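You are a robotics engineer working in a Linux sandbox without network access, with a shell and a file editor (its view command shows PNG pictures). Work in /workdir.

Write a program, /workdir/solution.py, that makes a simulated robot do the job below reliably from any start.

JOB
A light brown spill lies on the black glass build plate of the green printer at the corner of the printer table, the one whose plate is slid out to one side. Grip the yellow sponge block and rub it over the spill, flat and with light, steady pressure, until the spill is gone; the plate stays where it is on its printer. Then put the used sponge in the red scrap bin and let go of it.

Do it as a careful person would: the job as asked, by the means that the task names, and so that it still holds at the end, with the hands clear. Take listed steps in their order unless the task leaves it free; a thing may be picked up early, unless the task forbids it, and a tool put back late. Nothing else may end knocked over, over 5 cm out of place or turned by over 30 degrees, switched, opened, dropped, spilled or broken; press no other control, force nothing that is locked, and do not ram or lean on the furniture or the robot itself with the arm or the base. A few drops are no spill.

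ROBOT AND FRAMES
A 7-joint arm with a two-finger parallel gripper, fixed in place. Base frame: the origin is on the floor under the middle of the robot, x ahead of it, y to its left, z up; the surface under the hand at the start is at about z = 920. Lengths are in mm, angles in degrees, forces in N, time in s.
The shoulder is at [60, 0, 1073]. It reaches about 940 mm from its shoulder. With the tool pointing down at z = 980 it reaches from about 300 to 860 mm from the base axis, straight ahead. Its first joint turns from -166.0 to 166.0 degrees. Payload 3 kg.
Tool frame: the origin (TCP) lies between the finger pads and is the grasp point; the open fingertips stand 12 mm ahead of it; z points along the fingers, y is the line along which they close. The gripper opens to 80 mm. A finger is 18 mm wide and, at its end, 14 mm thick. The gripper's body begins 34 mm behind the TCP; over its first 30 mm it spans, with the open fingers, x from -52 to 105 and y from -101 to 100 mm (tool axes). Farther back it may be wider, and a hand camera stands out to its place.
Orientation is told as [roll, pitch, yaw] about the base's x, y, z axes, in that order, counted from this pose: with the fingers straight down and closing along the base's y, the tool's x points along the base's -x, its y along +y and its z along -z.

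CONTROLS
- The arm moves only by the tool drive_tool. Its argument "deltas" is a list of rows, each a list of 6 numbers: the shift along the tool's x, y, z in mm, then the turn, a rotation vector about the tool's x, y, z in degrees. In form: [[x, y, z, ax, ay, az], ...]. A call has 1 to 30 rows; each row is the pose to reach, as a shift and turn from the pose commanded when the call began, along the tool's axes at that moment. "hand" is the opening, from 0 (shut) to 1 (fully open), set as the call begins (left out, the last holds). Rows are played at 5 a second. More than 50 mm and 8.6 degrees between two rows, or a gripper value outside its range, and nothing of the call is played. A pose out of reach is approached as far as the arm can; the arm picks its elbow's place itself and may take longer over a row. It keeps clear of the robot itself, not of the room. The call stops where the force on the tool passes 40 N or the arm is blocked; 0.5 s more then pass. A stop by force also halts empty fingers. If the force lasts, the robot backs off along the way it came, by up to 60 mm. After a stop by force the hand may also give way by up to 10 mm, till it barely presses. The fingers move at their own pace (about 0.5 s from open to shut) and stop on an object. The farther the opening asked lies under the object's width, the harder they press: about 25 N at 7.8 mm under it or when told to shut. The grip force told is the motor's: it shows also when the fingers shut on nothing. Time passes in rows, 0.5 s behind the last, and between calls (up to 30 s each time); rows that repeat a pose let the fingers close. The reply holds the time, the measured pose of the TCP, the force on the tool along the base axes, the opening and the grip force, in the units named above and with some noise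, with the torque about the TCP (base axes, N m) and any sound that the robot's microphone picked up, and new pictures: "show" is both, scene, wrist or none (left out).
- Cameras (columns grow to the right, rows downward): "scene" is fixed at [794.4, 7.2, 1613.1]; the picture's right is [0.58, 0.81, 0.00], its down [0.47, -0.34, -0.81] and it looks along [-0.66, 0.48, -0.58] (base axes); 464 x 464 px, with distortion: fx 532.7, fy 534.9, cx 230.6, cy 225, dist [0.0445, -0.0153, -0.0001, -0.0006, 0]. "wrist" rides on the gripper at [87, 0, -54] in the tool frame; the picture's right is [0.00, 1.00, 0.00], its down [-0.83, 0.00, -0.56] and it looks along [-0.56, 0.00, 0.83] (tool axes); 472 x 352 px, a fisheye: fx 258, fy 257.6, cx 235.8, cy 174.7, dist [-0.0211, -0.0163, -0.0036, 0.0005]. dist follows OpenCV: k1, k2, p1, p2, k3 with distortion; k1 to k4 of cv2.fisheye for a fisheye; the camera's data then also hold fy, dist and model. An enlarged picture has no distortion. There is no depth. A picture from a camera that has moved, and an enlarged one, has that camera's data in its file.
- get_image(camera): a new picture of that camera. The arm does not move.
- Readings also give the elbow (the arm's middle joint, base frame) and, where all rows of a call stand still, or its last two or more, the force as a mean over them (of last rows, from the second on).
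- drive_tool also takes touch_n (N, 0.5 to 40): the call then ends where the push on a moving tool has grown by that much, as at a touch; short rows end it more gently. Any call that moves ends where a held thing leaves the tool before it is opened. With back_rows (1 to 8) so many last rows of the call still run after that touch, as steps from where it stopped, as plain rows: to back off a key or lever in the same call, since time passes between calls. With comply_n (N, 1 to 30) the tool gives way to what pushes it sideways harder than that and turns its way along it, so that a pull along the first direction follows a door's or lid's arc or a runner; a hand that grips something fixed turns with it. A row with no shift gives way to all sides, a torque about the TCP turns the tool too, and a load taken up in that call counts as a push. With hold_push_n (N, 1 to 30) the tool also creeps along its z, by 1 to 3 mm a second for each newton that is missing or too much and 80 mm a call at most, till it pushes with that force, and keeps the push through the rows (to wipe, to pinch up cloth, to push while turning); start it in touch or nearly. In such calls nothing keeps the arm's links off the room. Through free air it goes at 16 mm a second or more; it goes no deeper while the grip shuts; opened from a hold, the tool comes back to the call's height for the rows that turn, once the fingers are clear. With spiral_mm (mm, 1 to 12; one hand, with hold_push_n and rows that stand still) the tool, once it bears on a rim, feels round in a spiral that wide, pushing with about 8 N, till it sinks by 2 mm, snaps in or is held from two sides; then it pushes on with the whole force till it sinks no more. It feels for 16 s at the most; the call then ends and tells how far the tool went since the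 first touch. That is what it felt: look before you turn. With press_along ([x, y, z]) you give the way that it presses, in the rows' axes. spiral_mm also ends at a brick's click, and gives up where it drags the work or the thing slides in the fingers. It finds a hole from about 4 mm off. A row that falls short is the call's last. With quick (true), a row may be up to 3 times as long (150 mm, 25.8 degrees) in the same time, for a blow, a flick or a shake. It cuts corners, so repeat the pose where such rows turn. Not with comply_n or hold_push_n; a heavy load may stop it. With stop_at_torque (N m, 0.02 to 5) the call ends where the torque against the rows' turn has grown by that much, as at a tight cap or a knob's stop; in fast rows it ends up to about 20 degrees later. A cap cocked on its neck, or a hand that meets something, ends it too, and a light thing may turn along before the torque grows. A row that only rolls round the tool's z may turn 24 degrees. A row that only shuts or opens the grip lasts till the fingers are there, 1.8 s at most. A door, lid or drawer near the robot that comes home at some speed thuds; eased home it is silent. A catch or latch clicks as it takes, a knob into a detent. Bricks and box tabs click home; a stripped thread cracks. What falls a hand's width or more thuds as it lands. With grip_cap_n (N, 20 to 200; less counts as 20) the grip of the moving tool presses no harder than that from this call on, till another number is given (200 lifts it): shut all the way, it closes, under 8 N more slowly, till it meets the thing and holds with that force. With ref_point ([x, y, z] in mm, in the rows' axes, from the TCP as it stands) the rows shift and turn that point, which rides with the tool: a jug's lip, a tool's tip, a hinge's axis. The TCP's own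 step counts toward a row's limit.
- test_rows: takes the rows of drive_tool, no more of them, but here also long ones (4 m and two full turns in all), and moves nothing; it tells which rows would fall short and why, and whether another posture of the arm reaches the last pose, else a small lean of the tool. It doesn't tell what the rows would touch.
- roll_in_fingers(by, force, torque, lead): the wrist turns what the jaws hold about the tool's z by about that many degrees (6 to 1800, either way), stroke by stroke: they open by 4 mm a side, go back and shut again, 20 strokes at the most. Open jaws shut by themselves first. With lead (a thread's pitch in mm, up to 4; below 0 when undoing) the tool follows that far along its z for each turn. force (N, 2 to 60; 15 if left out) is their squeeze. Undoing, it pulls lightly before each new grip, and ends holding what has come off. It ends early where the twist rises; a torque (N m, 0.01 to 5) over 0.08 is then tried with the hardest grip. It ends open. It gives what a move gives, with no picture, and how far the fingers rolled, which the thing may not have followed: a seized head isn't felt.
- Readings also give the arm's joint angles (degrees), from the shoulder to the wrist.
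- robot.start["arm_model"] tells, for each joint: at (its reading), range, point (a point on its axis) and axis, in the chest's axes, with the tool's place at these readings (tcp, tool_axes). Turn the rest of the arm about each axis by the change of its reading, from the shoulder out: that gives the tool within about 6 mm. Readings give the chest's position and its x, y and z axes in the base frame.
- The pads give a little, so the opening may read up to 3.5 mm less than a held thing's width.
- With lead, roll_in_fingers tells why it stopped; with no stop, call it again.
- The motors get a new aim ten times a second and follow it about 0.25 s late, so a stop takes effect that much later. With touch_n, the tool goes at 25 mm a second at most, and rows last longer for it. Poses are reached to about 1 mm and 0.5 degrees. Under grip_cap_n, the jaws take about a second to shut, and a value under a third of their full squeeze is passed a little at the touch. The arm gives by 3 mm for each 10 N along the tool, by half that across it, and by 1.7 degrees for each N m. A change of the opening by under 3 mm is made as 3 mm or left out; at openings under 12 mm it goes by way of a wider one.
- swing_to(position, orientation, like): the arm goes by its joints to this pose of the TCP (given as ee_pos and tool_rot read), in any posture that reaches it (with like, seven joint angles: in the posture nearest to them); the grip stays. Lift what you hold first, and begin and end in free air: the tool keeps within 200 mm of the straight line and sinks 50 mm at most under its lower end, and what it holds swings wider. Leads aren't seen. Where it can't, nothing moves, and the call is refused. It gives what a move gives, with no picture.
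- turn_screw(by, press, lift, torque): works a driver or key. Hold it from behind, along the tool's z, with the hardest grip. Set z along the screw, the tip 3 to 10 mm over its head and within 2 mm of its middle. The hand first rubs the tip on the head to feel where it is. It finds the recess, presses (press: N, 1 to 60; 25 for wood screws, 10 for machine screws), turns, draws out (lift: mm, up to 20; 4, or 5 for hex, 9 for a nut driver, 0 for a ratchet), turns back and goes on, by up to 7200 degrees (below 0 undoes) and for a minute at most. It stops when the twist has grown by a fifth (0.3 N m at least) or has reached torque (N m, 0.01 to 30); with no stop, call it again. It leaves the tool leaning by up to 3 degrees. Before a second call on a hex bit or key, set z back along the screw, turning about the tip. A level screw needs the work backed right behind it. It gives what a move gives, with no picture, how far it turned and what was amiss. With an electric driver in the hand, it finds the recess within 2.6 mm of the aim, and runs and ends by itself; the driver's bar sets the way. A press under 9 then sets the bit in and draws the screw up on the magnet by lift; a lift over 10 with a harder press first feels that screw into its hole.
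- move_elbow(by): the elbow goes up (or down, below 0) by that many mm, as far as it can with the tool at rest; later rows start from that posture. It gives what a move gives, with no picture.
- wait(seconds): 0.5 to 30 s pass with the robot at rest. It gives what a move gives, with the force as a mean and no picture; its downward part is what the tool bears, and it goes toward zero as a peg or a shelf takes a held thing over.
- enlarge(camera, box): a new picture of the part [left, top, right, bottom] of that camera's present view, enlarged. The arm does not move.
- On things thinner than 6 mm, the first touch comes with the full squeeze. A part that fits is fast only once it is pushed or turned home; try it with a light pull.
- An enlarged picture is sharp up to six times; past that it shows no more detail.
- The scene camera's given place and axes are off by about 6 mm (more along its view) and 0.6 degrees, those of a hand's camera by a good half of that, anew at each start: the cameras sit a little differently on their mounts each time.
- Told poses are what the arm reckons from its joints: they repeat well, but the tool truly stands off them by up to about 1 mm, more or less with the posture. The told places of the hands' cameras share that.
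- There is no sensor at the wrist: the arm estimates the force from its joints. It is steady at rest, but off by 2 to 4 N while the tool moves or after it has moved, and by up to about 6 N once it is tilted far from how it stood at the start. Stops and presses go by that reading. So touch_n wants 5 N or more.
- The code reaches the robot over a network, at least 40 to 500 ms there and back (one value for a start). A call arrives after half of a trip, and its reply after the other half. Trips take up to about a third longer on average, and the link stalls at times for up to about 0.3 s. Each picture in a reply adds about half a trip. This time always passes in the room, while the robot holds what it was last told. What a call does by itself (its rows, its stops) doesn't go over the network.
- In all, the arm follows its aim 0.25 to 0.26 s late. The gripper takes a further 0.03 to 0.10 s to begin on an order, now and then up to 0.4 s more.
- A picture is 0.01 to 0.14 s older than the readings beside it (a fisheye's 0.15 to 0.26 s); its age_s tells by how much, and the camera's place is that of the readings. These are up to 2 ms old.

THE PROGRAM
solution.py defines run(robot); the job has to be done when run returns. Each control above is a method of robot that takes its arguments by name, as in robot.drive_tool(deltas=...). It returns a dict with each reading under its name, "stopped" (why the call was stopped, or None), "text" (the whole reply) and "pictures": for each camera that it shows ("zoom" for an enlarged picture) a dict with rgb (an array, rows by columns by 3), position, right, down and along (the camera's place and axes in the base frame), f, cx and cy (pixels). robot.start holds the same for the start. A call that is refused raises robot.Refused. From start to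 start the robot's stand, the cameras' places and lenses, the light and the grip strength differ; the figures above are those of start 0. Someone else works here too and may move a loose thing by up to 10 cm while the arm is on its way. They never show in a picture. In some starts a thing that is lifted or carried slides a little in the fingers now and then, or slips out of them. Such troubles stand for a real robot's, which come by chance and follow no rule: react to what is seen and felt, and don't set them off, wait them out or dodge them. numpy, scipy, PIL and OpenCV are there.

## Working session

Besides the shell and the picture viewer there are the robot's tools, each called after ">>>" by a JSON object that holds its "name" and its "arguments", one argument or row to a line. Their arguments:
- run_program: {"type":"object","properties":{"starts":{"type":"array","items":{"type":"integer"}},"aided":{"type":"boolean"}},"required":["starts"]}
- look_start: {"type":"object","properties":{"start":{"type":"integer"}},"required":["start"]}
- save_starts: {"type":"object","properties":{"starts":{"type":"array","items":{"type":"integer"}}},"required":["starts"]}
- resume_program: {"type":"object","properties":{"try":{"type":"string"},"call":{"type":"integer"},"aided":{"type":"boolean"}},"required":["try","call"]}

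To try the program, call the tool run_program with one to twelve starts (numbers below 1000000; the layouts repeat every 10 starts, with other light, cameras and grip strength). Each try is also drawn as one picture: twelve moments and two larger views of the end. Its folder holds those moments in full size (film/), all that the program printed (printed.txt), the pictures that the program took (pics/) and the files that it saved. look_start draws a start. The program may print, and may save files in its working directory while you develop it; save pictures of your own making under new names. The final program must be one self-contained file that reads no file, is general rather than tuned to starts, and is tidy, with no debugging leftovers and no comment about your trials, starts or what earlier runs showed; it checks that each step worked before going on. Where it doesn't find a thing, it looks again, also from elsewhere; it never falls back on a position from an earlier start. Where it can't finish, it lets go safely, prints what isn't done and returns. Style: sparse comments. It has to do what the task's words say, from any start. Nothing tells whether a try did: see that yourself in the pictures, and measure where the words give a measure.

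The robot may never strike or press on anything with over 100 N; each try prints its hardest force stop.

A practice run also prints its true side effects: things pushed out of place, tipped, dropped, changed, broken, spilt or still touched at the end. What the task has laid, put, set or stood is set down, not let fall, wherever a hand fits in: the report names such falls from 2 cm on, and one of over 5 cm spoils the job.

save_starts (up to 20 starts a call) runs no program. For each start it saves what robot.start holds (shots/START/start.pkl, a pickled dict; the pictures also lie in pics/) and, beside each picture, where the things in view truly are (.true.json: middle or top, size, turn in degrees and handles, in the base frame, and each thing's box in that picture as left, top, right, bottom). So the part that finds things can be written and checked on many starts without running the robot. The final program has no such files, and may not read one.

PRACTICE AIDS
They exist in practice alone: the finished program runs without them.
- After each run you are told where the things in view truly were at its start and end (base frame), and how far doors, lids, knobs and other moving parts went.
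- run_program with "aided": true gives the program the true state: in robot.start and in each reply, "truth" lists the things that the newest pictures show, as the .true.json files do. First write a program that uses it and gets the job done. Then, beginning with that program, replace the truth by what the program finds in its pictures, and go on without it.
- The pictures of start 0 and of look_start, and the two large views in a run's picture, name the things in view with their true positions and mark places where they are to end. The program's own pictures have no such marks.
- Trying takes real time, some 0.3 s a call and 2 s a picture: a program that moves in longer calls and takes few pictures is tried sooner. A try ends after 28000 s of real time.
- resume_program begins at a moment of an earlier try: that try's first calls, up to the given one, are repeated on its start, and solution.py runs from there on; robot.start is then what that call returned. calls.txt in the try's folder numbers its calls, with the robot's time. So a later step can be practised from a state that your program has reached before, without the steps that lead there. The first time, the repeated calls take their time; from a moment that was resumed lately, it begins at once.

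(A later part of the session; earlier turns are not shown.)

View /tmp/m1.png

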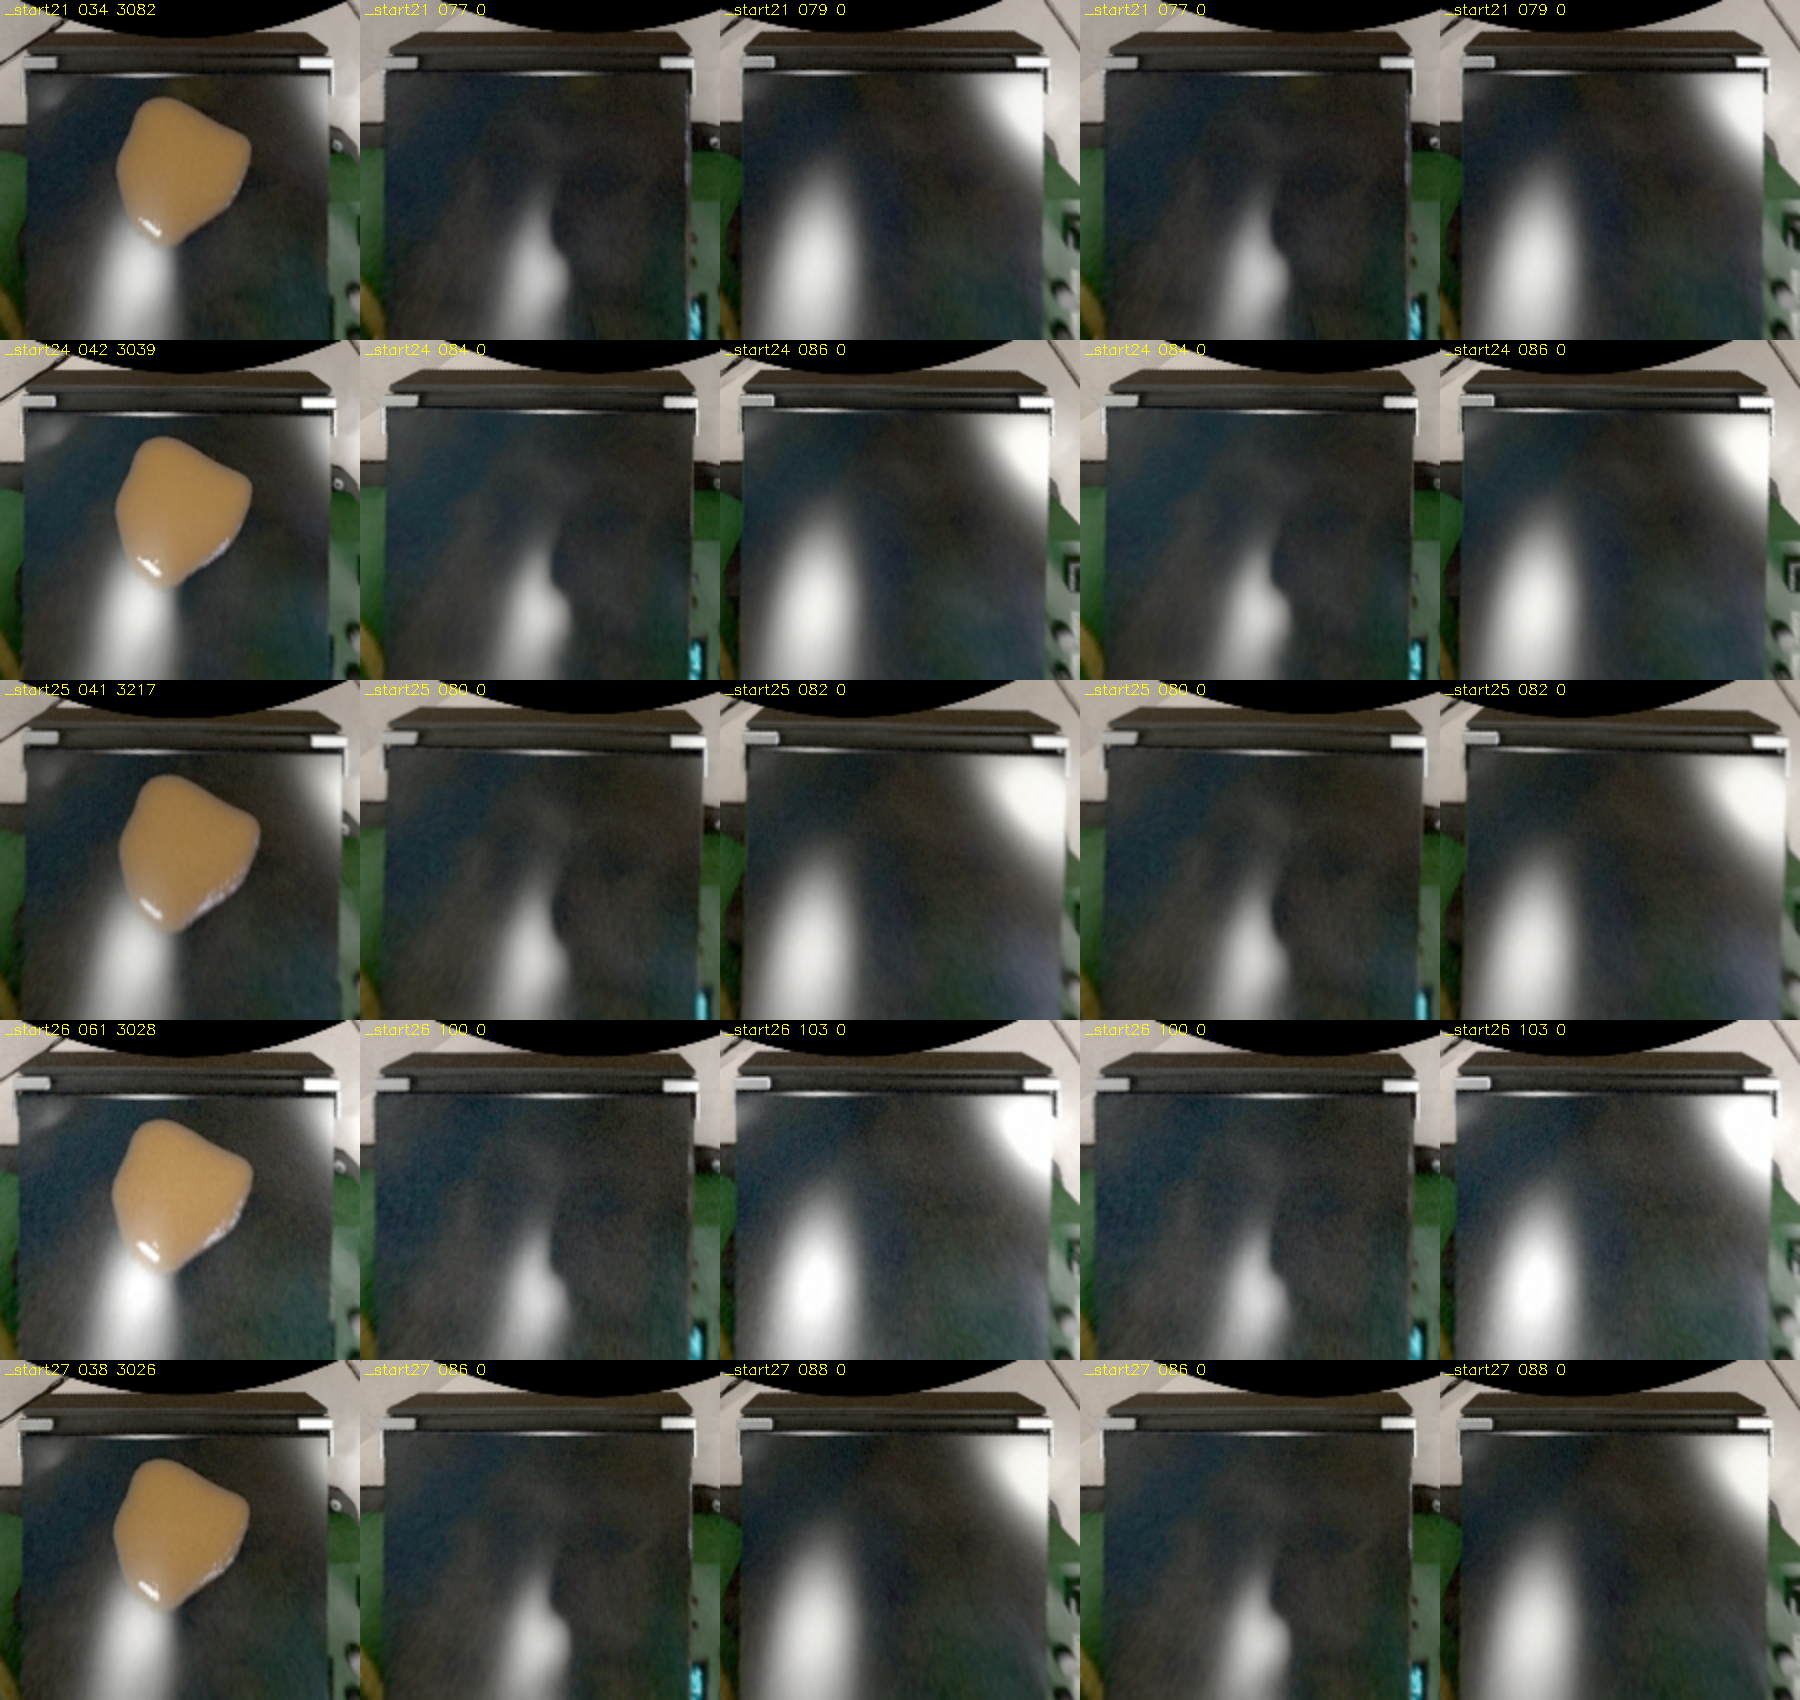

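>>> {"name": "run_program", "arguments": {
  "starts": [28,29,30,31,32,33,34,35,36,37,38,39]
}}

```text
start 28: the program ran to its end; ended at 150 s after 78 calls; force stops 0; side effects: none; picture: runs/014_start28/film.png
truly, at the start (base frame, mm): sponge middle [110.0, 840.0, 934.0]; scrap bin top [150.0, 410.0, 924.0], turned 0.0 degrees; printer one feed wheel middle [656.0, 480.0, 1108.0], turned to -0.0 degrees (shut 0.0, open 360.0); printer one idler lever middle [674.0, 482.0, 1130.0], turned to -0.0 degrees (shut 0.0, open 50.0); glass build plate middle [636.0, 402.0, 988.0], turned -125.0 degrees; filament spool middle [775.0, 329.0, 1280.0], turned 145.0 degrees; printer one bed middle [636.0, 402.0, 981.0], slid to 75.0 (shut 0.0, open 75.0); memory stick middle [547.0, 497.0, 977.0], turned -125.0 degrees; printer one arm middle [766.0, 356.0, 1105.0], slid to -0.0 (shut 0.0, open 62.0); printer one lift carriage middle [794.0, 357.0, 1106.0], slid to 40.0 (shut 0.0, open 40.0); scrap bin middle [150.0, 410.0, 955.0], turned 0.0 degrees; printer one home button middle [594.0, 548.0, 960.0], slid to -0.0 (shut 0.0, open 3.0); filament tangle middle [151.0, 405.0, 931.0], turned 47.0 degrees
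truly, at the end (base frame, mm): sponge middle [154.0, 428.0, 953.0]; scrap bin top [150.0, 410.0, 924.0], turned 0.0 degrees; scrap bin middle [150.0, 410.0, 955.0], turned 0.0 degrees; filament tangle middle [151.0, 405.0, 931.0], turned 46.0 degrees; curved visor middle [-83.0, 578.0, 1010.0], turned -4.0 degrees; microfibre cloth middle [142.0, 653.0, 921.0], its own corners [[49.0, 543.0, 921.0], [246.0, 558.0, 921.0], [232.0, 756.0, 921.0], [35.0, 741.0, 921.0]], 100% lying open; headband middle [-80.0, 619.0, 926.0], turned -4.0 degrees; memory stick middle [547.0, 497.0, 977.0], turned -125.0 degrees; bed glue dauber middle [-20.0, 800.0, 972.0], turned 0.0 degrees
truly, parts that move: printer one feed wheel turns from 0 (shut) to 360 (open) degrees: -0 at the start, -0 to -0 on the way, -0 at the end; printer one idler lever turns from 0 (shut) to 50 (open) degrees: -0 at the start, -0 to -0 on the way, -0 at the end; printer one bed slides from 0 (shut) to 75 (open) mm: 75 at the start, 75 to 75 on the way, 75 at the end; printer one arm slides from 0 (shut) to 62 (open) mm: -0 at the start, -0 to -0 on the way, -0 at the end; printer one lift carriage slides from 0 (shut) to 40 (open) mm: 40 at the start, 40 to 40 on the way, 40 at the end; printer one home button slides from 0 (shut) to 3 (open) mm: -0 at the start, -0 to -0 on the way, -0 at the end; printer one heat button slides from 0 (shut) to 3 (open) mm: -0 at the start, -0 to -0 on the way, -0 at the end; printer one power switch turns from 0 (shut) to 50 (open) degrees: 50 at the start, 50 to 50 on the way, 50 at the end
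The spill is wiped up.
The sponge is in the scrap bin.

start 29: the program ran to its end; ended at 223 s after 112 calls; force stops 0; side effects: none; picture: runs/014_start29/film.png
truly, at the start (base frame, mm): sponge middle [60.0, 890.0, 934.0]; scrap bin top [100.0, 460.0, 924.0], turned 0.0 degrees; scrap bin middle [100.0, 460.0, 955.0], turned 0.0 degrees; filament tangle middle [101.0, 455.0, 931.0], turned 47.0 degrees; memory stick middle [497.0, 547.0, 977.0], turned -125.0 degrees; printer one feed wheel middle [606.0, 530.0, 1108.0], turned to -0.0 degrees (shut 0.0, open 360.0); printer one idler lever middle [624.0, 532.0, 1130.0], turned to -0.0 degrees (shut 0.0, open 50.0); glass build plate middle [586.0, 452.0, 988.0], turned -125.0 degrees; printer one bed middle [586.0, 452.0, 981.0], slid to 75.0 (shut 0.0, open 75.0); printer one print button middle [528.0, 575.0, 960.0], slid to -0.0 (shut 0.0, open 3.0)
truly, at the end (base frame, mm): sponge middle [103.0, 485.0, 953.0]; scrap bin top [100.0, 460.0, 924.0], turned 0.0 degrees; scrap bin middle [100.0, 460.0, 955.0], turned 0.0 degrees; filament tangle middle [101.0, 455.0, 931.0], turned 46.0 degrees; curved visor middle [-133.0, 628.0, 1010.0], turned -4.0 degrees; microfibre cloth middle [92.0, 703.0, 921.0], its own corners [[-1.0, 593.0, 921.0], [196.0, 608.0, 921.0], [182.0, 806.0, 921.0], [-15.0, 791.0, 921.0]], 100% lying open; headband middle [-130.0, 669.0, 926.0], turned -4.0 degrees; memory stick middle [497.0, 547.0, 977.0], turned -125.0 degrees; bed glue dauber middle [-70.0, 850.0, 972.0], turned 0.0 degrees
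truly, parts that move: printer one feed wheel turns from 0 (shut) to 360 (open) degrees: -0 at the start, -0 to -0 on the way, -0 at the end; printer one idler lever turns from 0 (shut) to 50 (open) degrees: -0 at the start, -0 to -0 on the way, -0 at the end; printer one bed slides from 0 (shut) to 75 (open) mm: 75 at the start, 75 to 75 on the way, 75 at the end; printer one print button slides from 0 (shut) to 3 (open) mm: -0 at the start, -0 to -0 on the way, -0 at the end; printer one arm slides from 0 (shut) to 62 (open) mm: -0 at the start, -0 to -0 on the way, -0 at the end; printer one lift carriage slides from 0 (shut) to 40 (open) mm: 40 at the start, 40 to 40 on the way, 40 at the end; printer one home button slides from 0 (shut) to 3 (open) mm: -0 at the start, -0 to -0 on the way, -0 at the end; printer one heat button slides from 0 (shut) to 3 (open) mm: -0 at the start, -0 to -0 on the way, -0 at the end
The spill is wiped up.
The sponge is in the scrap bin.

start 30: the program ran to its end; ended at 172 s after 87 calls; force stops 0; side effects: none; picture: runs/014_start30/film.png
truly, at the start (base frame, mm): sponge middle [60.0, 890.0, 934.0]; scrap bin top [100.0, 460.0, 924.0], turned 0.0 degrees; printer one feed wheel middle [606.0, 530.0, 1108.0], turned to -0.0 degrees (shut 0.0, open 360.0); printer one idler lever middle [624.0, 532.0, 1130.0], turned to -0.0 degrees (shut 0.0, open 50.0); glass build plate middle [586.0, 452.0, 988.0], turned -125.0 degrees; printer one bed middle [586.0, 452.0, 981.0], slid to 75.0 (shut 0.0, open 75.0); filament spool middle [725.0, 379.0, 1280.0], turned 145.0 degrees; memory stick middle [497.0, 547.0, 977.0], turned -125.0 degrees; printer one arm middle [716.0, 406.0, 1105.0], slid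 to -0.0 (shut 0.0, open 62.0); printer one lift carriage middle [744.0, 407.0, 1106.0], slid to 40.0 (shut 0.0, open 40.0); printer one print button middle [528.0, 575.0, 960.0], slid to -0.0 (shut 0.0, open 3.0); printer one home button middle [544.0, 598.0, 960.0], slid to -0.0 (shut 0.0, open 3.0); printer one heat button middle [560.0, 621.0, 960.0], slid to -0.0 (shut 0.0, open 3.0); scrap bin middle [100.0, 460.0, 955.0], turned 0.0 degrees; filament tangle middle [101.0, 455.0, 931.0], turned 47.0 degrees
truly, at the end (base frame, mm): sponge middle [50.0, 883.0, 934.0]; microfibre cloth middle [92.0, 703.0, 921.0], its own corners [[-1.0, 593.0, 921.0], [196.0, 608.0, 921.0], [182.0, 806.0, 921.0], [-15.0, 791.0, 921.0]], 100% lying open; bed glue dauber middle [-70.0, 850.0, 972.0], turned 0.0 degrees; curved visor middle [-133.0, 628.0, 1010.0], turned -4.0 degrees; glue dish middle [-70.0, 850.0, 926.0], turned 0.0 degrees; alcohol spray trigger middle [11.0, 1020.0, 1100.0], turned to -0.0 degrees (shut 0.0, open 20.0); headband middle [-130.0, 669.0, 926.0], turned -4.0 degrees; alcohol spray middle [40.0, 1030.0, 1032.0], turned 20.0 degrees; scrap bin middle [100.0, 460.0, 955.0], turned 0.0 degrees; ear saver strip middle [-230.0, 860.0, 921.0], turned 3.0 degrees; curved visor middle [-308.0, 648.0, 1010.0], turned 3.0 degrees
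truly, parts that move: printer one feed wheel turns from 0 (shut) to 360 (open) degrees: -0 at the start, -0 to -0 on the way, -0 at the end; printer one idler lever turns from 0 (shut) to 50 (open) degrees: -0 at the start, -0 to -0 on the way, -0 at the end; printer one bed slides from 0 (shut) to 75 (open) mm: 75 at the start, 75 to 75 on the way, 75 at the end; printer one arm slides from 0 (shut) to 62 (open) mm: -0 at the start, -0 to -0 on the way, -0 at the end; printer one lift carriage slides from 0 (shut) to 40 (open) mm: 40 at the start, 40 to 40 on the way, 40 at the end; printer one print button slides from 0 (shut) to 3 (open) mm: -0 at the start, -0 to -0 on the way, -0 at the end; printer one home button slides from 0 (shut) to 3 (open) mm: -0 at the start, -0 to -0 on the way, -0 at the end; printer one heat button slides from 0 (shut) to 3 (open) mm: -0 at the start, -0 to -0 on the way, -0 at the end
Stopped: the sponge could not be gripped
Not done: the spill is not wiped up.
Not done: the sponge is not in the scrap bin.

start 31: the program ran to its end; ended at 174 s after 83 calls; force stops 0; side effects: none; picture: runs/014_start31/film.png
truly, at the start (base frame, mm): sponge middle [160.0, 840.0, 934.0]; scrap bin top [200.0, 410.0, 924.0], turned 0.0 degrees; curved visor middle [-33.0, 578.0, 1010.0], turned -4.0 degrees; headband middle [-30.0, 619.0, 926.0], turned -4.0 degrees; curved visor middle [-208.0, 598.0, 1010.0], turned 3.0 degrees; scrap bin middle [200.0, 410.0, 955.0], turned 0.0 degrees; filament tangle middle [201.0, 405.0, 931.0], turned 47.0 degrees; microfibre cloth middle [192.0, 653.0, 921.0], its own corners [[99.0, 543.0, 921.0], [296.0, 558.0, 921.0], [282.0, 756.0, 921.0], [85.0, 741.0, 921.0]],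 100% lying open; bed glue dauber middle [30.0, 800.0, 972.0], turned 0.0 degrees; glue dish middle [30.0, 800.0, 926.0], turned 0.0 degrees
truly, at the end (base frame, mm): sponge middle [210.0, 437.0, 953.0]; scrap bin top [200.0, 410.0, 924.0], turned 0.0 degrees; scrap bin middle [200.0, 410.0, 955.0], turned 0.0 degrees; filament tangle middle [201.0, 404.0, 931.0], turned 47.0 degrees; microfibre cloth middle [192.0, 653.0, 921.0], its own corners [[99.0, 543.0, 921.0], [296.0, 558.0, 921.0], [282.0, 756.0, 921.0], [85.0, 741.0, 921.0]], 100% lying open; curved visor middle [-33.0, 578.0, 1010.0], turned -4.0 degrees; headband middle [-30.0, 619.0, 926.0], turned -4.0 degrees; memory stick middle [597.0, 497.0, 977.0], turned -125.0 degrees; bed glue dauber middle [30.0, 800.0, 972.0], turned 0.0 degrees
truly, parts that move: printer one feed wheel turns from 0 (shut) to 360 (open) degrees: -0 at the start, -0 to -0 on the way, -0 at the end; printer one idler lever turns from 0 (shut) to 50 (open) degrees: -0 at the start, -0 to -0 on the way, -0 at the end; printer one arm slides from 0 (shut) to 62 (open) mm: -0 at the start, -0 to -0 on the way, -0 at the end; printer one bed slides from 0 (shut) to 75 (open) mm: 75 at the start, 75 to 75 on the way, 75 at the end; printer one lift carriage slides from 0 (shut) to 40 (open) mm: 40 at the start, 40 to 40 on the way, 40 at the end; printer one print button slides from 0 (shut) to 3 (open) mm: -0 at the start, -0 to -0 on the way, -0 at the end; printer one home button slides from 0 (shut) to 3 (open) mm: -0 at the start, -0 to -0 on the way, -0 at the end; printer one heat button slides from 0 (shut) to 3 (open) mm: -0 at the start, -0 to -0 on the way, -0 at the end
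The spill is wiped up.
The sponge is in the scrap bin.

start 32: the program ran to its end; ended at 180 s after 80 calls; force stops 0; side effects: none; picture: runs/014_start32/film.png
truly, at the start (base frame, mm): sponge middle [110.0, 840.0, 934.0]; scrap bin top [150.0, 410.0, 924.0], turned 0.0 degrees; glass build plate middle [636.0, 402.0, 988.0], turned -125.0 degrees; printer one bed middle [636.0, 402.0, 981.0], slid to 75.0 (shut 0.0, open 75.0); printer one feed wheel middle [656.0, 480.0, 1108.0], turned to -0.0 degrees (shut 0.0, open 360.0); printer one idler lever middle [674.0, 482.0, 1130.0], turned to -0.0 degrees (shut 0.0, open 50.0); printer one arm middle [766.0, 356.0, 1105.0], slid to -0.0 (shut 0.0, open 62.0); memory stick middle [547.0, 497.0, 977.0], turned -125.0 degrees; filament spool middle [775.0, 329.0, 1280.0], turned 145.0 degrees; printer one lift carriage middle [794.0, 357.0, 1106.0], slid to 40.0 (shut 0.0, open 40.0); printer one print button middle [578.0, 525.0, 960.0], slid to -0.0 (shut 0.0, open 3.0); printer one home button middle [594.0, 548.0, 960.0], slid to -0.0 (shut 0.0, open 3.0); printer one heat button middle [610.0, 571.0, 960.0], slid to -0.0 (shut 0.0, open 3.0); scrap bin middle [150.0, 410.0, 955.0], turned 0.0 degrees; filament tangle middle [151.0, 405.0, 931.0], turned 47.0 degrees; printer one power switch middle [863.0, 298.0, 973.0], turned to 50.0 degrees (shut 0.0, open 50.0)
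truly, at the end (base frame, mm): sponge middle [149.0, 439.0, 953.0]; scrap bin top [150.0, 410.0, 924.0], turned 0.0 degrees; scrap bin middle [150.0, 410.0, 955.0], turned 0.0 degrees; filament tangle middle [151.0, 406.0, 931.0], turned 47.0 degrees; curved visor middle [-83.0, 578.0, 1010.0], turned -4.0 degrees; microfibre cloth middle [142.0, 653.0, 921.0], its own corners [[49.0, 543.0, 921.0], [246.0, 558.0, 921.0], [232.0, 756.0, 921.0], [35.0, 741.0, 921.0]], 100% lying open; headband middle [-80.0, 619.0, 926.0], turned -4.0 degrees; bed glue dauber middle [-20.0, 800.0, 972.0], turned 0.0 degrees; memory stick middle [547.0, 497.0, 977.0], turned -125.0 degrees
truly, parts that move: printer one bed slides from 0 (shut) to 75 (open) mm: 75 at the start, 75 to 75 on the way, 75 at the end; printer one feed wheel turns from 0 (shut) to 360 (open) degrees: -0 at the start, -0 to -0 on the way, -0 at the end; printer one idler lever turns from 0 (shut) to 50 (open) degrees: -0 at the start, -0 to -0 on the way, -0 at the end; printer one arm slides from 0 (shut) to 62 (open) mm: -0 at the start, -0 to -0 on the way, -0 at the end; printer one lift carriage slides from 0 (shut) to 40 (open) mm: 40 at the start, 40 to 40 on the way, 40 at the end; printer one print button slides from 0 (shut) to 3 (open) mm: -0 at the start, -0 to -0 on the way, -0 at the end; printer one home button slides from 0 (shut) to 3 (open) mm: -0 at the start, -0 to -0 on the way, -0 at the end; printer one heat button slides from 0 (shut) to 3 (open) mm: -0 at the start, -0 to -0 on the way, -0 at the end
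The spill is wiped up.
The sponge is in the scrap bin.

start 33: the program ran to its end; ended at 217 s after 111 calls; force stops 0; side effects: none; picture: runs/014_start33/film.png
truly, at the start (base frame, mm): sponge middle [60.0, 890.0, 934.0]; scrap bin top [100.0, 460.0, 924.0], turned 0.0 degrees; scrap bin middle [100.0, 460.0, 955.0], turned 0.0 degrees; filament tangle middle [101.0, 455.0, 931.0], turned 47.0 degrees; microfibre cloth middle [92.0, 703.0, 921.0], its own corners [[-1.0, 593.0, 921.0], [196.0, 608.0, 921.0], [182.0, 806.0, 921.0], [-15.0, 791.0, 921.0]], 100% lying open; curved visor middle [-133.0, 628.0, 1010.0], turned -4.0 degrees; memory stick middle [497.0, 547.0, 977.0], turned -125.0 degrees; printer one print button middle [528.0, 575.0, 960.0], slid to -0.0 (shut 0.0, open 3.0); printer one feed wheel middle [606.0, 530.0, 1108.0], turned to -0.0 degrees (shut 0.0, open 360.0); headband middle [-130.0, 669.0, 926.0], turned -4.0 degrees
truly, at the end (base frame, mm): sponge middle [116.0, 483.0, 953.0]; scrap bin top [100.0, 460.0, 924.0], turned 0.0 degrees; scrap bin middle [100.0, 460.0, 955.0], turned 0.0 degrees; filament tangle middle [100.0, 454.0, 931.0], turned 47.0 degrees; microfibre cloth middle [92.0, 703.0, 921.0], its own corners [[-1.0, 593.0, 921.0], [196.0, 608.0, 921.0], [182.0, 806.0, 921.0], [-15.0, 791.0, 921.0]], 100% lying open; curved visor middle [-133.0, 628.0, 1010.0], turned -4.0 degrees; headband middle [-130.0, 669.0, 926.0], turned -4.0 degrees; memory stick middle [497.0, 547.0, 977.0], turned -125.0 degrees; bed glue dauber middle [-70.0, 850.0, 972.0], turned 0.0 degrees
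truly, parts that move: printer one print button slides from 0 (shut) to 3 (open) mm: -0 at the start, -0 to -0 on the way, -0 at the end; printer one feed wheel turns from 0 (shut) to 360 (open) degrees: -0 at the start, -0 to -0 on the way, -0 at the end; printer one idler lever turns from 0 (shut) to 50 (open) degrees: -0 at the start, -0 to -0 on the way, -0 at the end; printer one bed slides from 0 (shut) to 75 (open) mm: 75 at the start, 75 to 75 on the way, 75 at the end; printer one arm slides from 0 (shut) to 62 (open) mm: -0 at the start, -0 to -0 on the way, -0 at the end; printer one lift carriage slides from 0 (shut) to 40 (open) mm: 40 at the start, 40 to 40 on the way, 40 at the end; printer one home button slides from 0 (shut) to 3 (open) mm: -0 at the start, -0 to -0 on the way, -0 at the end; printer one heat button slides from 0 (shut) to 3 (open) mm: -0 at the start, -0 to -0 on the way, -0 at the end
The spill is wiped up.
The sponge is in the scrap bin.

start 34: the program ran to its end; ended at 153 s after 73 calls; force stops 0; side effects: none; picture: runs/014_start34/film.png
truly, at the start (base frame, mm): sponge middle [160.0, 840.0, 934.0]; scrap bin top [200.0, 410.0, 924.0], turned 0.0 degrees; curved visor middle [-33.0, 578.0, 1010.0], turned -4.0 degrees; scrap bin middle [200.0, 410.0, 955.0], turned 0.0 degrees; filament tangle middle [201.0, 405.0, 931.0], turned 47.0 degrees; headband middle [-30.0, 619.0, 926.0], turned -4.0 degrees; microfibre cloth middle [192.0, 653.0, 921.0], its own corners [[99.0, 543.0, 921.0], [296.0, 558.0, 921.0], [282.0, 756.0, 921.0], [85.0, 741.0, 921.0]], 100% lying open; curved visor middle [-208.0, 598.0, 1010.0], turned 3.0 degrees; bed glue dauber middle [30.0, 800.0, 972.0], turned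 0.0 degrees; glue dish middle [30.0, 800.0, 926.0], turned 0.0 degrees
truly, at the end (base frame, mm): sponge middle [204.0, 422.0, 953.0]; scrap bin top [200.0, 410.0, 924.0], turned 0.0 degrees; scrap bin middle [200.0, 410.0, 955.0], turned 0.0 degrees; filament tangle middle [203.0, 405.0, 931.0], turned 45.0 degrees; curved visor middle [-33.0, 578.0, 1010.0], turned -4.0 degrees; microfibre cloth middle [192.0, 653.0, 921.0], its own corners [[99.0, 543.0, 921.0], [296.0, 558.0, 921.0], [282.0, 756.0, 921.0], [85.0, 741.0, 921.0]], 100% lying open; headband middle [-30.0, 619.0, 926.0], turned -4.0 degrees; memory stick middle [597.0, 497.0, 977.0], turned -125.0 degrees; bed glue dauber middle [30.0, 800.0, 972.0], turned 0.0 degrees
truly, parts that move: printer one feed wheel turns from 0 (shut) to 360 (open) degrees: -0 at the start, -0 to -0 on the way, -0 at the end; printer one idler lever turns from 0 (shut) to 50 (open) degrees: -0 at the start, -0 to -0 on the way, -0 at the end; printer one arm slides from 0 (shut) to 62 (open) mm: -0 at the start, -0 to -0 on the way, -0 at the end; printer one bed slides from 0 (shut) to 75 (open) mm: 75 at the start, 75 to 75 on the way, 75 at the end; printer one lift carriage slides from 0 (shut) to 40 (open) mm: 40 at the start, 40 to 40 on the way, 40 at the end; printer one print button slides from 0 (shut) to 3 (open) mm: -0 at the start, -0 to -0 on the way, -0 at the end; printer one home button slides from 0 (shut) to 3 (open) mm: -0 at the start, -0 to -0 on the way, -0 at the end; printer one power switch turns from 0 (shut) to 50 (open) degrees: 50 at the start, 50 to 50 on the way, 50 at the end
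The spill is wiped up.
The sponge is in the scrap bin.

start 35: the program ran to its end; ended at 151 s after 75 calls; force stops 0; side effects: none; picture: runs/014_start35/film.png
truly, at the start (base frame, mm): sponge middle [110.0, 840.0, 934.0]; scrap bin top [150.0, 410.0, 924.0], turned 0.0 degrees; curved visor middle [-83.0, 578.0, 1010.0], turned -4.0 degrees; scrap bin middle [150.0, 410.0, 955.0], turned 0.0 degrees; headband middle [-80.0, 619.0, 926.0], turned -4.0 degrees; filament tangle middle [151.0, 405.0, 931.0], turned 47.0 degrees; microfibre cloth middle [142.0, 653.0, 921.0], its own corners [[49.0, 543.0, 921.0], [246.0, 558.0, 921.0], [232.0, 756.0, 921.0], [35.0, 741.0, 921.0]], 100% lying open; curved visor middle [-258.0, 598.0, 1010.0], turned 3.0 degrees; bed glue dauber middle [-20.0, 800.0, 972.0], turned 0.0 degrees; glue dish middle [-20.0, 800.0, 926.0], turned 0.0 degrees
truly, at the end (base frame, mm): sponge middle [136.0, 440.0, 951.0]; scrap bin top [150.0, 410.0, 924.0], turned 0.0 degrees; scrap bin middle [150.0, 410.0, 955.0], turned 0.0 degrees; filament tangle middle [152.0, 404.0, 931.0], turned 46.0 degrees; curved visor middle [-83.0, 578.0, 1010.0], turned -4.0 degrees; microfibre cloth middle [142.0, 653.0, 921.0], its own corners [[49.0, 543.0, 921.0], [246.0, 558.0, 921.0], [232.0, 756.0, 921.0], [35.0, 741.0, 921.0]], 100% lying open; headband middle [-80.0, 619.0, 926.0], turned -4.0 degrees; bed glue dauber middle [-20.0, 800.0, 972.0], turned 0.0 degrees; memory stick middle [547.0, 497.0, 977.0], turned -125.0 degrees; glue dish middle [-20.0, 800.0, 926.0], turned 0.0 degrees; curved visor middle [-258.0, 598.0, 1010.0], turned 3.0 degrees
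truly, parts that move: printer one feed wheel turns from 0 (shut) to 360 (open) degrees: -0 at the start, -0 to -0 on the way, -0 at the end; printer one idler lever turns from 0 (shut) to 50 (open) degrees: -0 at the start, -0 to -0 on the way, -0 at the end; printer one arm slides from 0 (shut) to 62 (open) mm: -0 at the start, -0 to -0 on the way, -0 at the end; printer one bed slides from 0 (shut) to 75 (open) mm: 75 at the start, 75 to 75 on the way, 75 at the end; printer one lift carriage slides from 0 (shut) to 40 (open) mm: 40 at the start, 40 to 40 on the way, 40 at the end; printer one print button slides from 0 (shut) to 3 (open) mm: -0 at the start, -0 to -0 on the way, -0 at the end; printer one home button slides from 0 (shut) to 3 (open) mm: -0 at the start, -0 to -0 on the way, -0 at the end; printer one heat button slides from 0 (shut) to 3 (open) mm: -0 at the start, -0 to -0 on the way, -0 at the end
The spill is wiped up.
The sponge is in the scrap bin.

start 36: the program ran to its end; ended at 192 s after 102 calls; force stops 0; side effects: none; picture: runs/014_start36/film.png
truly, at the start (base frame, mm): sponge middle [60.0, 890.0, 934.0]; scrap bin top [100.0, 460.0, 924.0], turned 0.0 degrees; printer one feed wheel middle [606.0, 530.0, 1108.0], turned to -0.0 degrees (shut 0.0, open 360.0); memory stick middle [497.0, 547.0, 977.0], turned -125.0 degrees; printer one idler lever middle [624.0, 532.0, 1130.0], turned to -0.0 degrees (shut 0.0, open 50.0); glass build plate middle [586.0, 452.0, 988.0], turned -125.0 degrees; printer one bed middle [586.0, 452.0, 981.0], slid to 75.0 (shut 0.0, open 75.0); scrap bin middle [100.0, 460.0, 955.0], turned 0.0 degrees; filament tangle middle [101.0, 455.0, 931.0], turned 47.0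 degrees; printer one print button middle [528.0, 575.0, 960.0], slid to -0.0 (shut 0.0, open 3.0); filament spool middle [725.0, 379.0, 1280.0], turned 145.0 degrees; printer one arm middle [716.0, 406.0, 1105.0], slid to -0.0 (shut 0.0, open 62.0); printer one home button middle [544.0, 598.0, 960.0], slid to -0.0 (shut 0.0, open 3.0); printer one heat button middle [560.0, 621.0, 960.0], slid to -0.0 (shut 0.0, open 3.0); printer one lift carriage middle [744.0, 407.0, 1106.0], slid to 40.0 (shut 0.0, open 40.0)
truly, at the end (base frame, mm): sponge middle [94.0, 480.0, 953.0]; scrap bin top [100.0, 460.0, 924.0], turned 0.0 degrees; scrap bin middle [100.0, 460.0, 955.0], turned 0.0 degrees; filament tangle middle [101.0, 454.0, 931.0], turned 47.0 degrees; curved visor middle [-133.0, 628.0, 1010.0], turned -4.0 degrees; microfibre cloth middle [92.0, 703.0, 921.0], its own corners [[-1.0, 593.0, 921.0], [196.0, 608.0, 921.0], [182.0, 806.0, 921.0], [-15.0, 791.0, 921.0]], 100% lying open; headband middle [-130.0, 669.0, 926.0], turned -4.0 degrees; bed glue dauber middle [-70.0, 850.0, 972.0], turned 0.0 degrees; memory stick middle [497.0, 547.0, 977.0], turned -125.0 degrees; glue dish middle [-70.0, 850.0, 926.0], turned 0.0 degrees; curved visor middle [-308.0, 648.0, 1010.0], turned 3.0 degrees
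truly, parts that move: printer one feed wheel turns from 0 (shut) to 360 (open) degrees: -0 at the start, -0 to -0 on the way, -0 at the end; printer one idler lever turns from 0 (shut) to 50 (open) degrees: -0 at the start, -0 to -0 on the way, -0 at the end; printer one bed slides from 0 (shut) to 75 (open) mm: 75 at the start, 75 to 75 on the way, 75 at the end; printer one print button slides from 0 (shut) to 3 (open) mm: -0 at the start, -0 to -0 on the way, -0 at the end; printer one arm slides from 0 (shut) to 62 (open) mm: -0 at the start, -0 to -0 on the way, -0 at the end; printer one home button slides from 0 (shut) to 3 (open) mm: -0 at the start, -0 to -0 on the way, -0 at the end; printer one heat button slides from 0 (shut) to 3 (open) mm: -0 at the start, -0 to -0 on the way, -0 at the end; printer one lift carriage slides from 0 (shut) to 40 (open) mm: 40 at the start, 40 to 40 on the way, 40 at the end
The spill is wiped up.
The sponge is in the scrap bin.

start 37: the program ran to its end; ended at 168 s after 78 calls; force stops 0; side effects: none; picture: runs/014_start37/film.png
truly, at the start (base frame, mm): sponge middle [160.0, 840.0, 934.0]; scrap bin top [200.0, 410.0, 924.0], turned 0.0 degrees; curved visor middle [-33.0, 578.0, 1010.0], turned -4.0 degrees; headband middle [-30.0, 619.0, 926.0], turned -4.0 degrees; curved visor middle [-208.0, 598.0, 1010.0], turned 3.0 degrees; scrap bin middle [200.0, 410.0, 955.0], turned 0.0 degrees; filament tangle middle [201.0, 405.0, 931.0], turned 47.0 degrees; microfibre cloth middle [192.0, 653.0, 921.0], its own corners [[99.0, 543.0, 921.0], [296.0, 558.0, 921.0], [282.0, 756.0, 921.0], [85.0, 741.0, 921.0]], 100% lying open; bed glue dauber middle [30.0, 800.0, 972.0], turned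 0.0 degrees; glue dish middle [30.0, 800.0, 926.0], turned 0.0 degrees; ear saver strip middle [-130.0, 810.0, 921.0], turned 3.0 degrees
truly, at the end (base frame, mm): sponge middle [207.0, 418.0, 953.0]; scrap bin top [200.0, 410.0, 924.0], turned 0.0 degrees; scrap bin middle [200.0, 410.0, 955.0], turned 0.0 degrees; filament tangle middle [202.0, 406.0, 931.0], turned 47.0 degrees; curved visor middle [-33.0, 578.0, 1010.0], turned -4.0 degrees; microfibre cloth middle [192.0, 653.0, 921.0], its own corners [[99.0, 543.0, 921.0], [296.0, 558.0, 921.0], [282.0, 756.0, 921.0], [85.0, 741.0, 921.0]], 100% lying open; headband middle [-30.0, 619.0, 926.0], turned -4.0 degrees; memory stick middle [597.0, 497.0, 977.0], turned -125.0 degrees; bed glue dauber middle [30.0, 800.0, 972.0], turned 0.0 degrees
truly, parts that move: printer one feed wheel turns from 0 (shut) to 360 (open) degrees: -0 at the start, -0 to -0 on the way, -0 at the end; printer one idler lever turns from 0 (shut) to 50 (open) degrees: -0 at the start, -0 to -0 on the way, -0 at the end; printer one arm slides from 0 (shut) to 62 (open) mm: -0 at the start, -0 to -0 on the way, -0 at the end; printer one bed slides from 0 (shut) to 75 (open) mm: 75 at the start, 75 to 75 on the way, 75 at the end; printer one lift carriage slides from 0 (shut) to 40 (open) mm: 40 at the start, 40 to 40 on the way, 40 at the end; printer one print button slides from 0 (shut) to 3 (open) mm: -0 at the start, -0 to -0 on the way, -0 at the end; printer one home button slides from 0 (shut) to 3 (open) mm: -0 at the start, -0 to -0 on the way, -0 at the end; printer one heat button slides from 0 (shut) to 3 (open) mm: -0 at the start, -0 to -0 on the way, -0 at the end
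The spill is wiped up.
The sponge is in the scrap bin.

start 38: the program ran to its end; ended at 155 s after 71 calls; force stops 0; side effects: none; picture: runs/014_start38/film.png
truly, at the start (base frame, mm): sponge middle [110.0, 840.0, 934.0]; scrap bin top [150.0, 410.0, 924.0], turned 0.0 degrees; filament spool middle [775.0, 329.0, 1280.0], turned 145.0 degrees; printer one feed wheel middle [656.0, 480.0, 1108.0], turned to -0.0 degrees (shut 0.0, open 360.0); glass build plate middle [636.0, 402.0, 988.0], turned -125.0 degrees; printer one idler lever middle [674.0, 482.0, 1130.0], turned to -0.0 degrees (shut 0.0, open 50.0); printer one bed middle [636.0, 402.0, 981.0], slid to 75.0 (shut 0.0, open 75.0); printer one arm middle [766.0, 356.0, 1105.0], slid to -0.0 (shut 0.0, open 62.0); memory stick middle [547.0, 497.0, 977.0], turned -125.0 degrees
truly, at the end (base frame, mm): sponge middle [155.0, 427.0, 953.0]; scrap bin top [150.0, 410.0, 924.0], turned 0.0 degrees; scrap bin middle [150.0, 410.0, 955.0], turned 0.0 degrees; filament tangle middle [152.0, 406.0, 931.0], turned 46.0 degrees; curved visor middle [-83.0, 578.0, 1010.0], turned -4.0 degrees; microfibre cloth middle [142.0, 653.0, 921.0], its own corners [[49.0, 543.0, 921.0], [246.0, 558.0, 921.0], [232.0, 756.0, 921.0], [35.0, 741.0, 921.0]], 100% lying open; headband middle [-80.0, 619.0, 926.0], turned -4.0 degrees; memory stick middle [547.0, 497.0, 977.0], turned -125.0 degrees; bed glue dauber middle [-20.0, 800.0, 972.0], turned 0.0 degrees
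truly, parts that move: printer one feed wheel turns from 0 (shut) to 360 (open) degrees: -0 at the start, -0 to -0 on the way, -0 at the end; printer one idler lever turns from 0 (shut) to 50 (open) degrees: -0 at the start, -0 to -0 on the way, -0 at the end; printer one bed slides from 0 (shut) to 75 (open) mm: 75 at the start, 75 to 75 on the way, 75 at the end; printer one arm slides from 0 (shut) to 62 (open) mm: -0 at the start, -0 to -0 on the way, -0 at the end; printer one lift carriage slides from 0 (shut) to 40 (open) mm: 40 at the start, 40 to 40 on the way, 40 at the end; printer one print button slides from 0 (shut) to 3 (open) mm: -0 at the start, -0 to -0 on the way, -0 at the end; printer one home button slides from 0 (shut) to 3 (open) mm: -0 at the start, -0 to -0 on the way, -0 at the end; printer one heat button slides from 0 (shut) to 3 (open) mm: -0 at the start, -0 to -0 on the way, -0 at the end
The spill is wiped up.
The sponge is in the scrap bin.

start 39: the program ran to its end; ended at 246 s after 105 calls; force stops 0; side effects: none; picture: runs/014_start39/film.png
truly, at the start (base frame, mm): sponge middle [60.0, 890.0, 934.0]; scrap bin top [100.0, 460.0, 924.0], turned 0.0 degrees; scrap bin middle [100.0, 460.0, 955.0], turned 0.0 degrees; filament tangle middle [101.0, 455.0, 931.0], turned 47.0 degrees; memory stick middle [497.0, 547.0, 977.0], turned -125.0 degrees; printer one feed wheel middle [606.0, 530.0, 1108.0], turned to -0.0 degrees (shut 0.0, open 360.0); glass build plate middle [586.0, 452.0, 988.0], turned -125.0 degrees; printer one idler lever middle [624.0, 532.0, 1130.0], turned to -0.0 degrees (shut 0.0, open 50.0); printer one bed middle [586.0, 452.0, 981.0], slid to 75.0 (shut 0.0, open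 75.0)
truly, at the end (base frame, mm): sponge middle [102.0, 478.0, 953.0]; scrap bin top [100.0, 460.0, 924.0], turned 0.0 degrees; scrap bin middle [100.0, 460.0, 955.0], turned 0.0 degrees; filament tangle middle [102.0, 456.0, 931.0], turned 46.0 degrees; curved visor middle [-137.0, 628.0, 1010.0], turned -3.0 degrees; microfibre cloth middle [92.0, 703.0, 921.0], its own corners [[-1.0, 593.0, 921.0], [196.0, 608.0, 921.0], [182.0, 806.0, 921.0], [-15.0, 791.0, 921.0]], 100% lying open; headband middle [-135.0, 669.0, 926.0], turned -3.0 degrees; memory stick middle [497.0, 547.0, 977.0], turned -125.0 degrees; bed glue dauber middle [-70.0, 850.0, 972.0], turned 0.0 degrees
truly, parts that move: printer one feed wheel turns from 0 (shut) to 360 (open) degrees: -0 at the start, -0 to -0 on the way, -0 at the end; printer one idler lever turns from 0 (shut) to 50 (open) degrees: -0 at the start, -0 to -0 on the way, -0 at the end; printer one bed slides from 0 (shut) to 75 (open) mm: 75 at the start, 75 to 75 on the way, 75 at the end; printer one arm slides from 0 (shut) to 62 (open) mm: -0 at the start, -0 to -0 on the way, -0 at the end; printer one lift carriage slides from 0 (shut) to 40 (open) mm: 40 at the start, 40 to 40 on the way, 40 at the end; printer one home button slides from 0 (shut) to 3 (open) mm: -0 at the start, -0 to -0 on the way, -0 at the end; printer one heat button slides from 0 (shut) to 3 (open) mm: -0 at the start, -0 to -0 on the way, -0 at the end; printer one power switch turns from 0 (shut) to 50 (open) degrees: 50 at the start, 50 to 50 on the way, 50 at the end
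The spill is wiped up.
The sponge is in the scrap bin.
```

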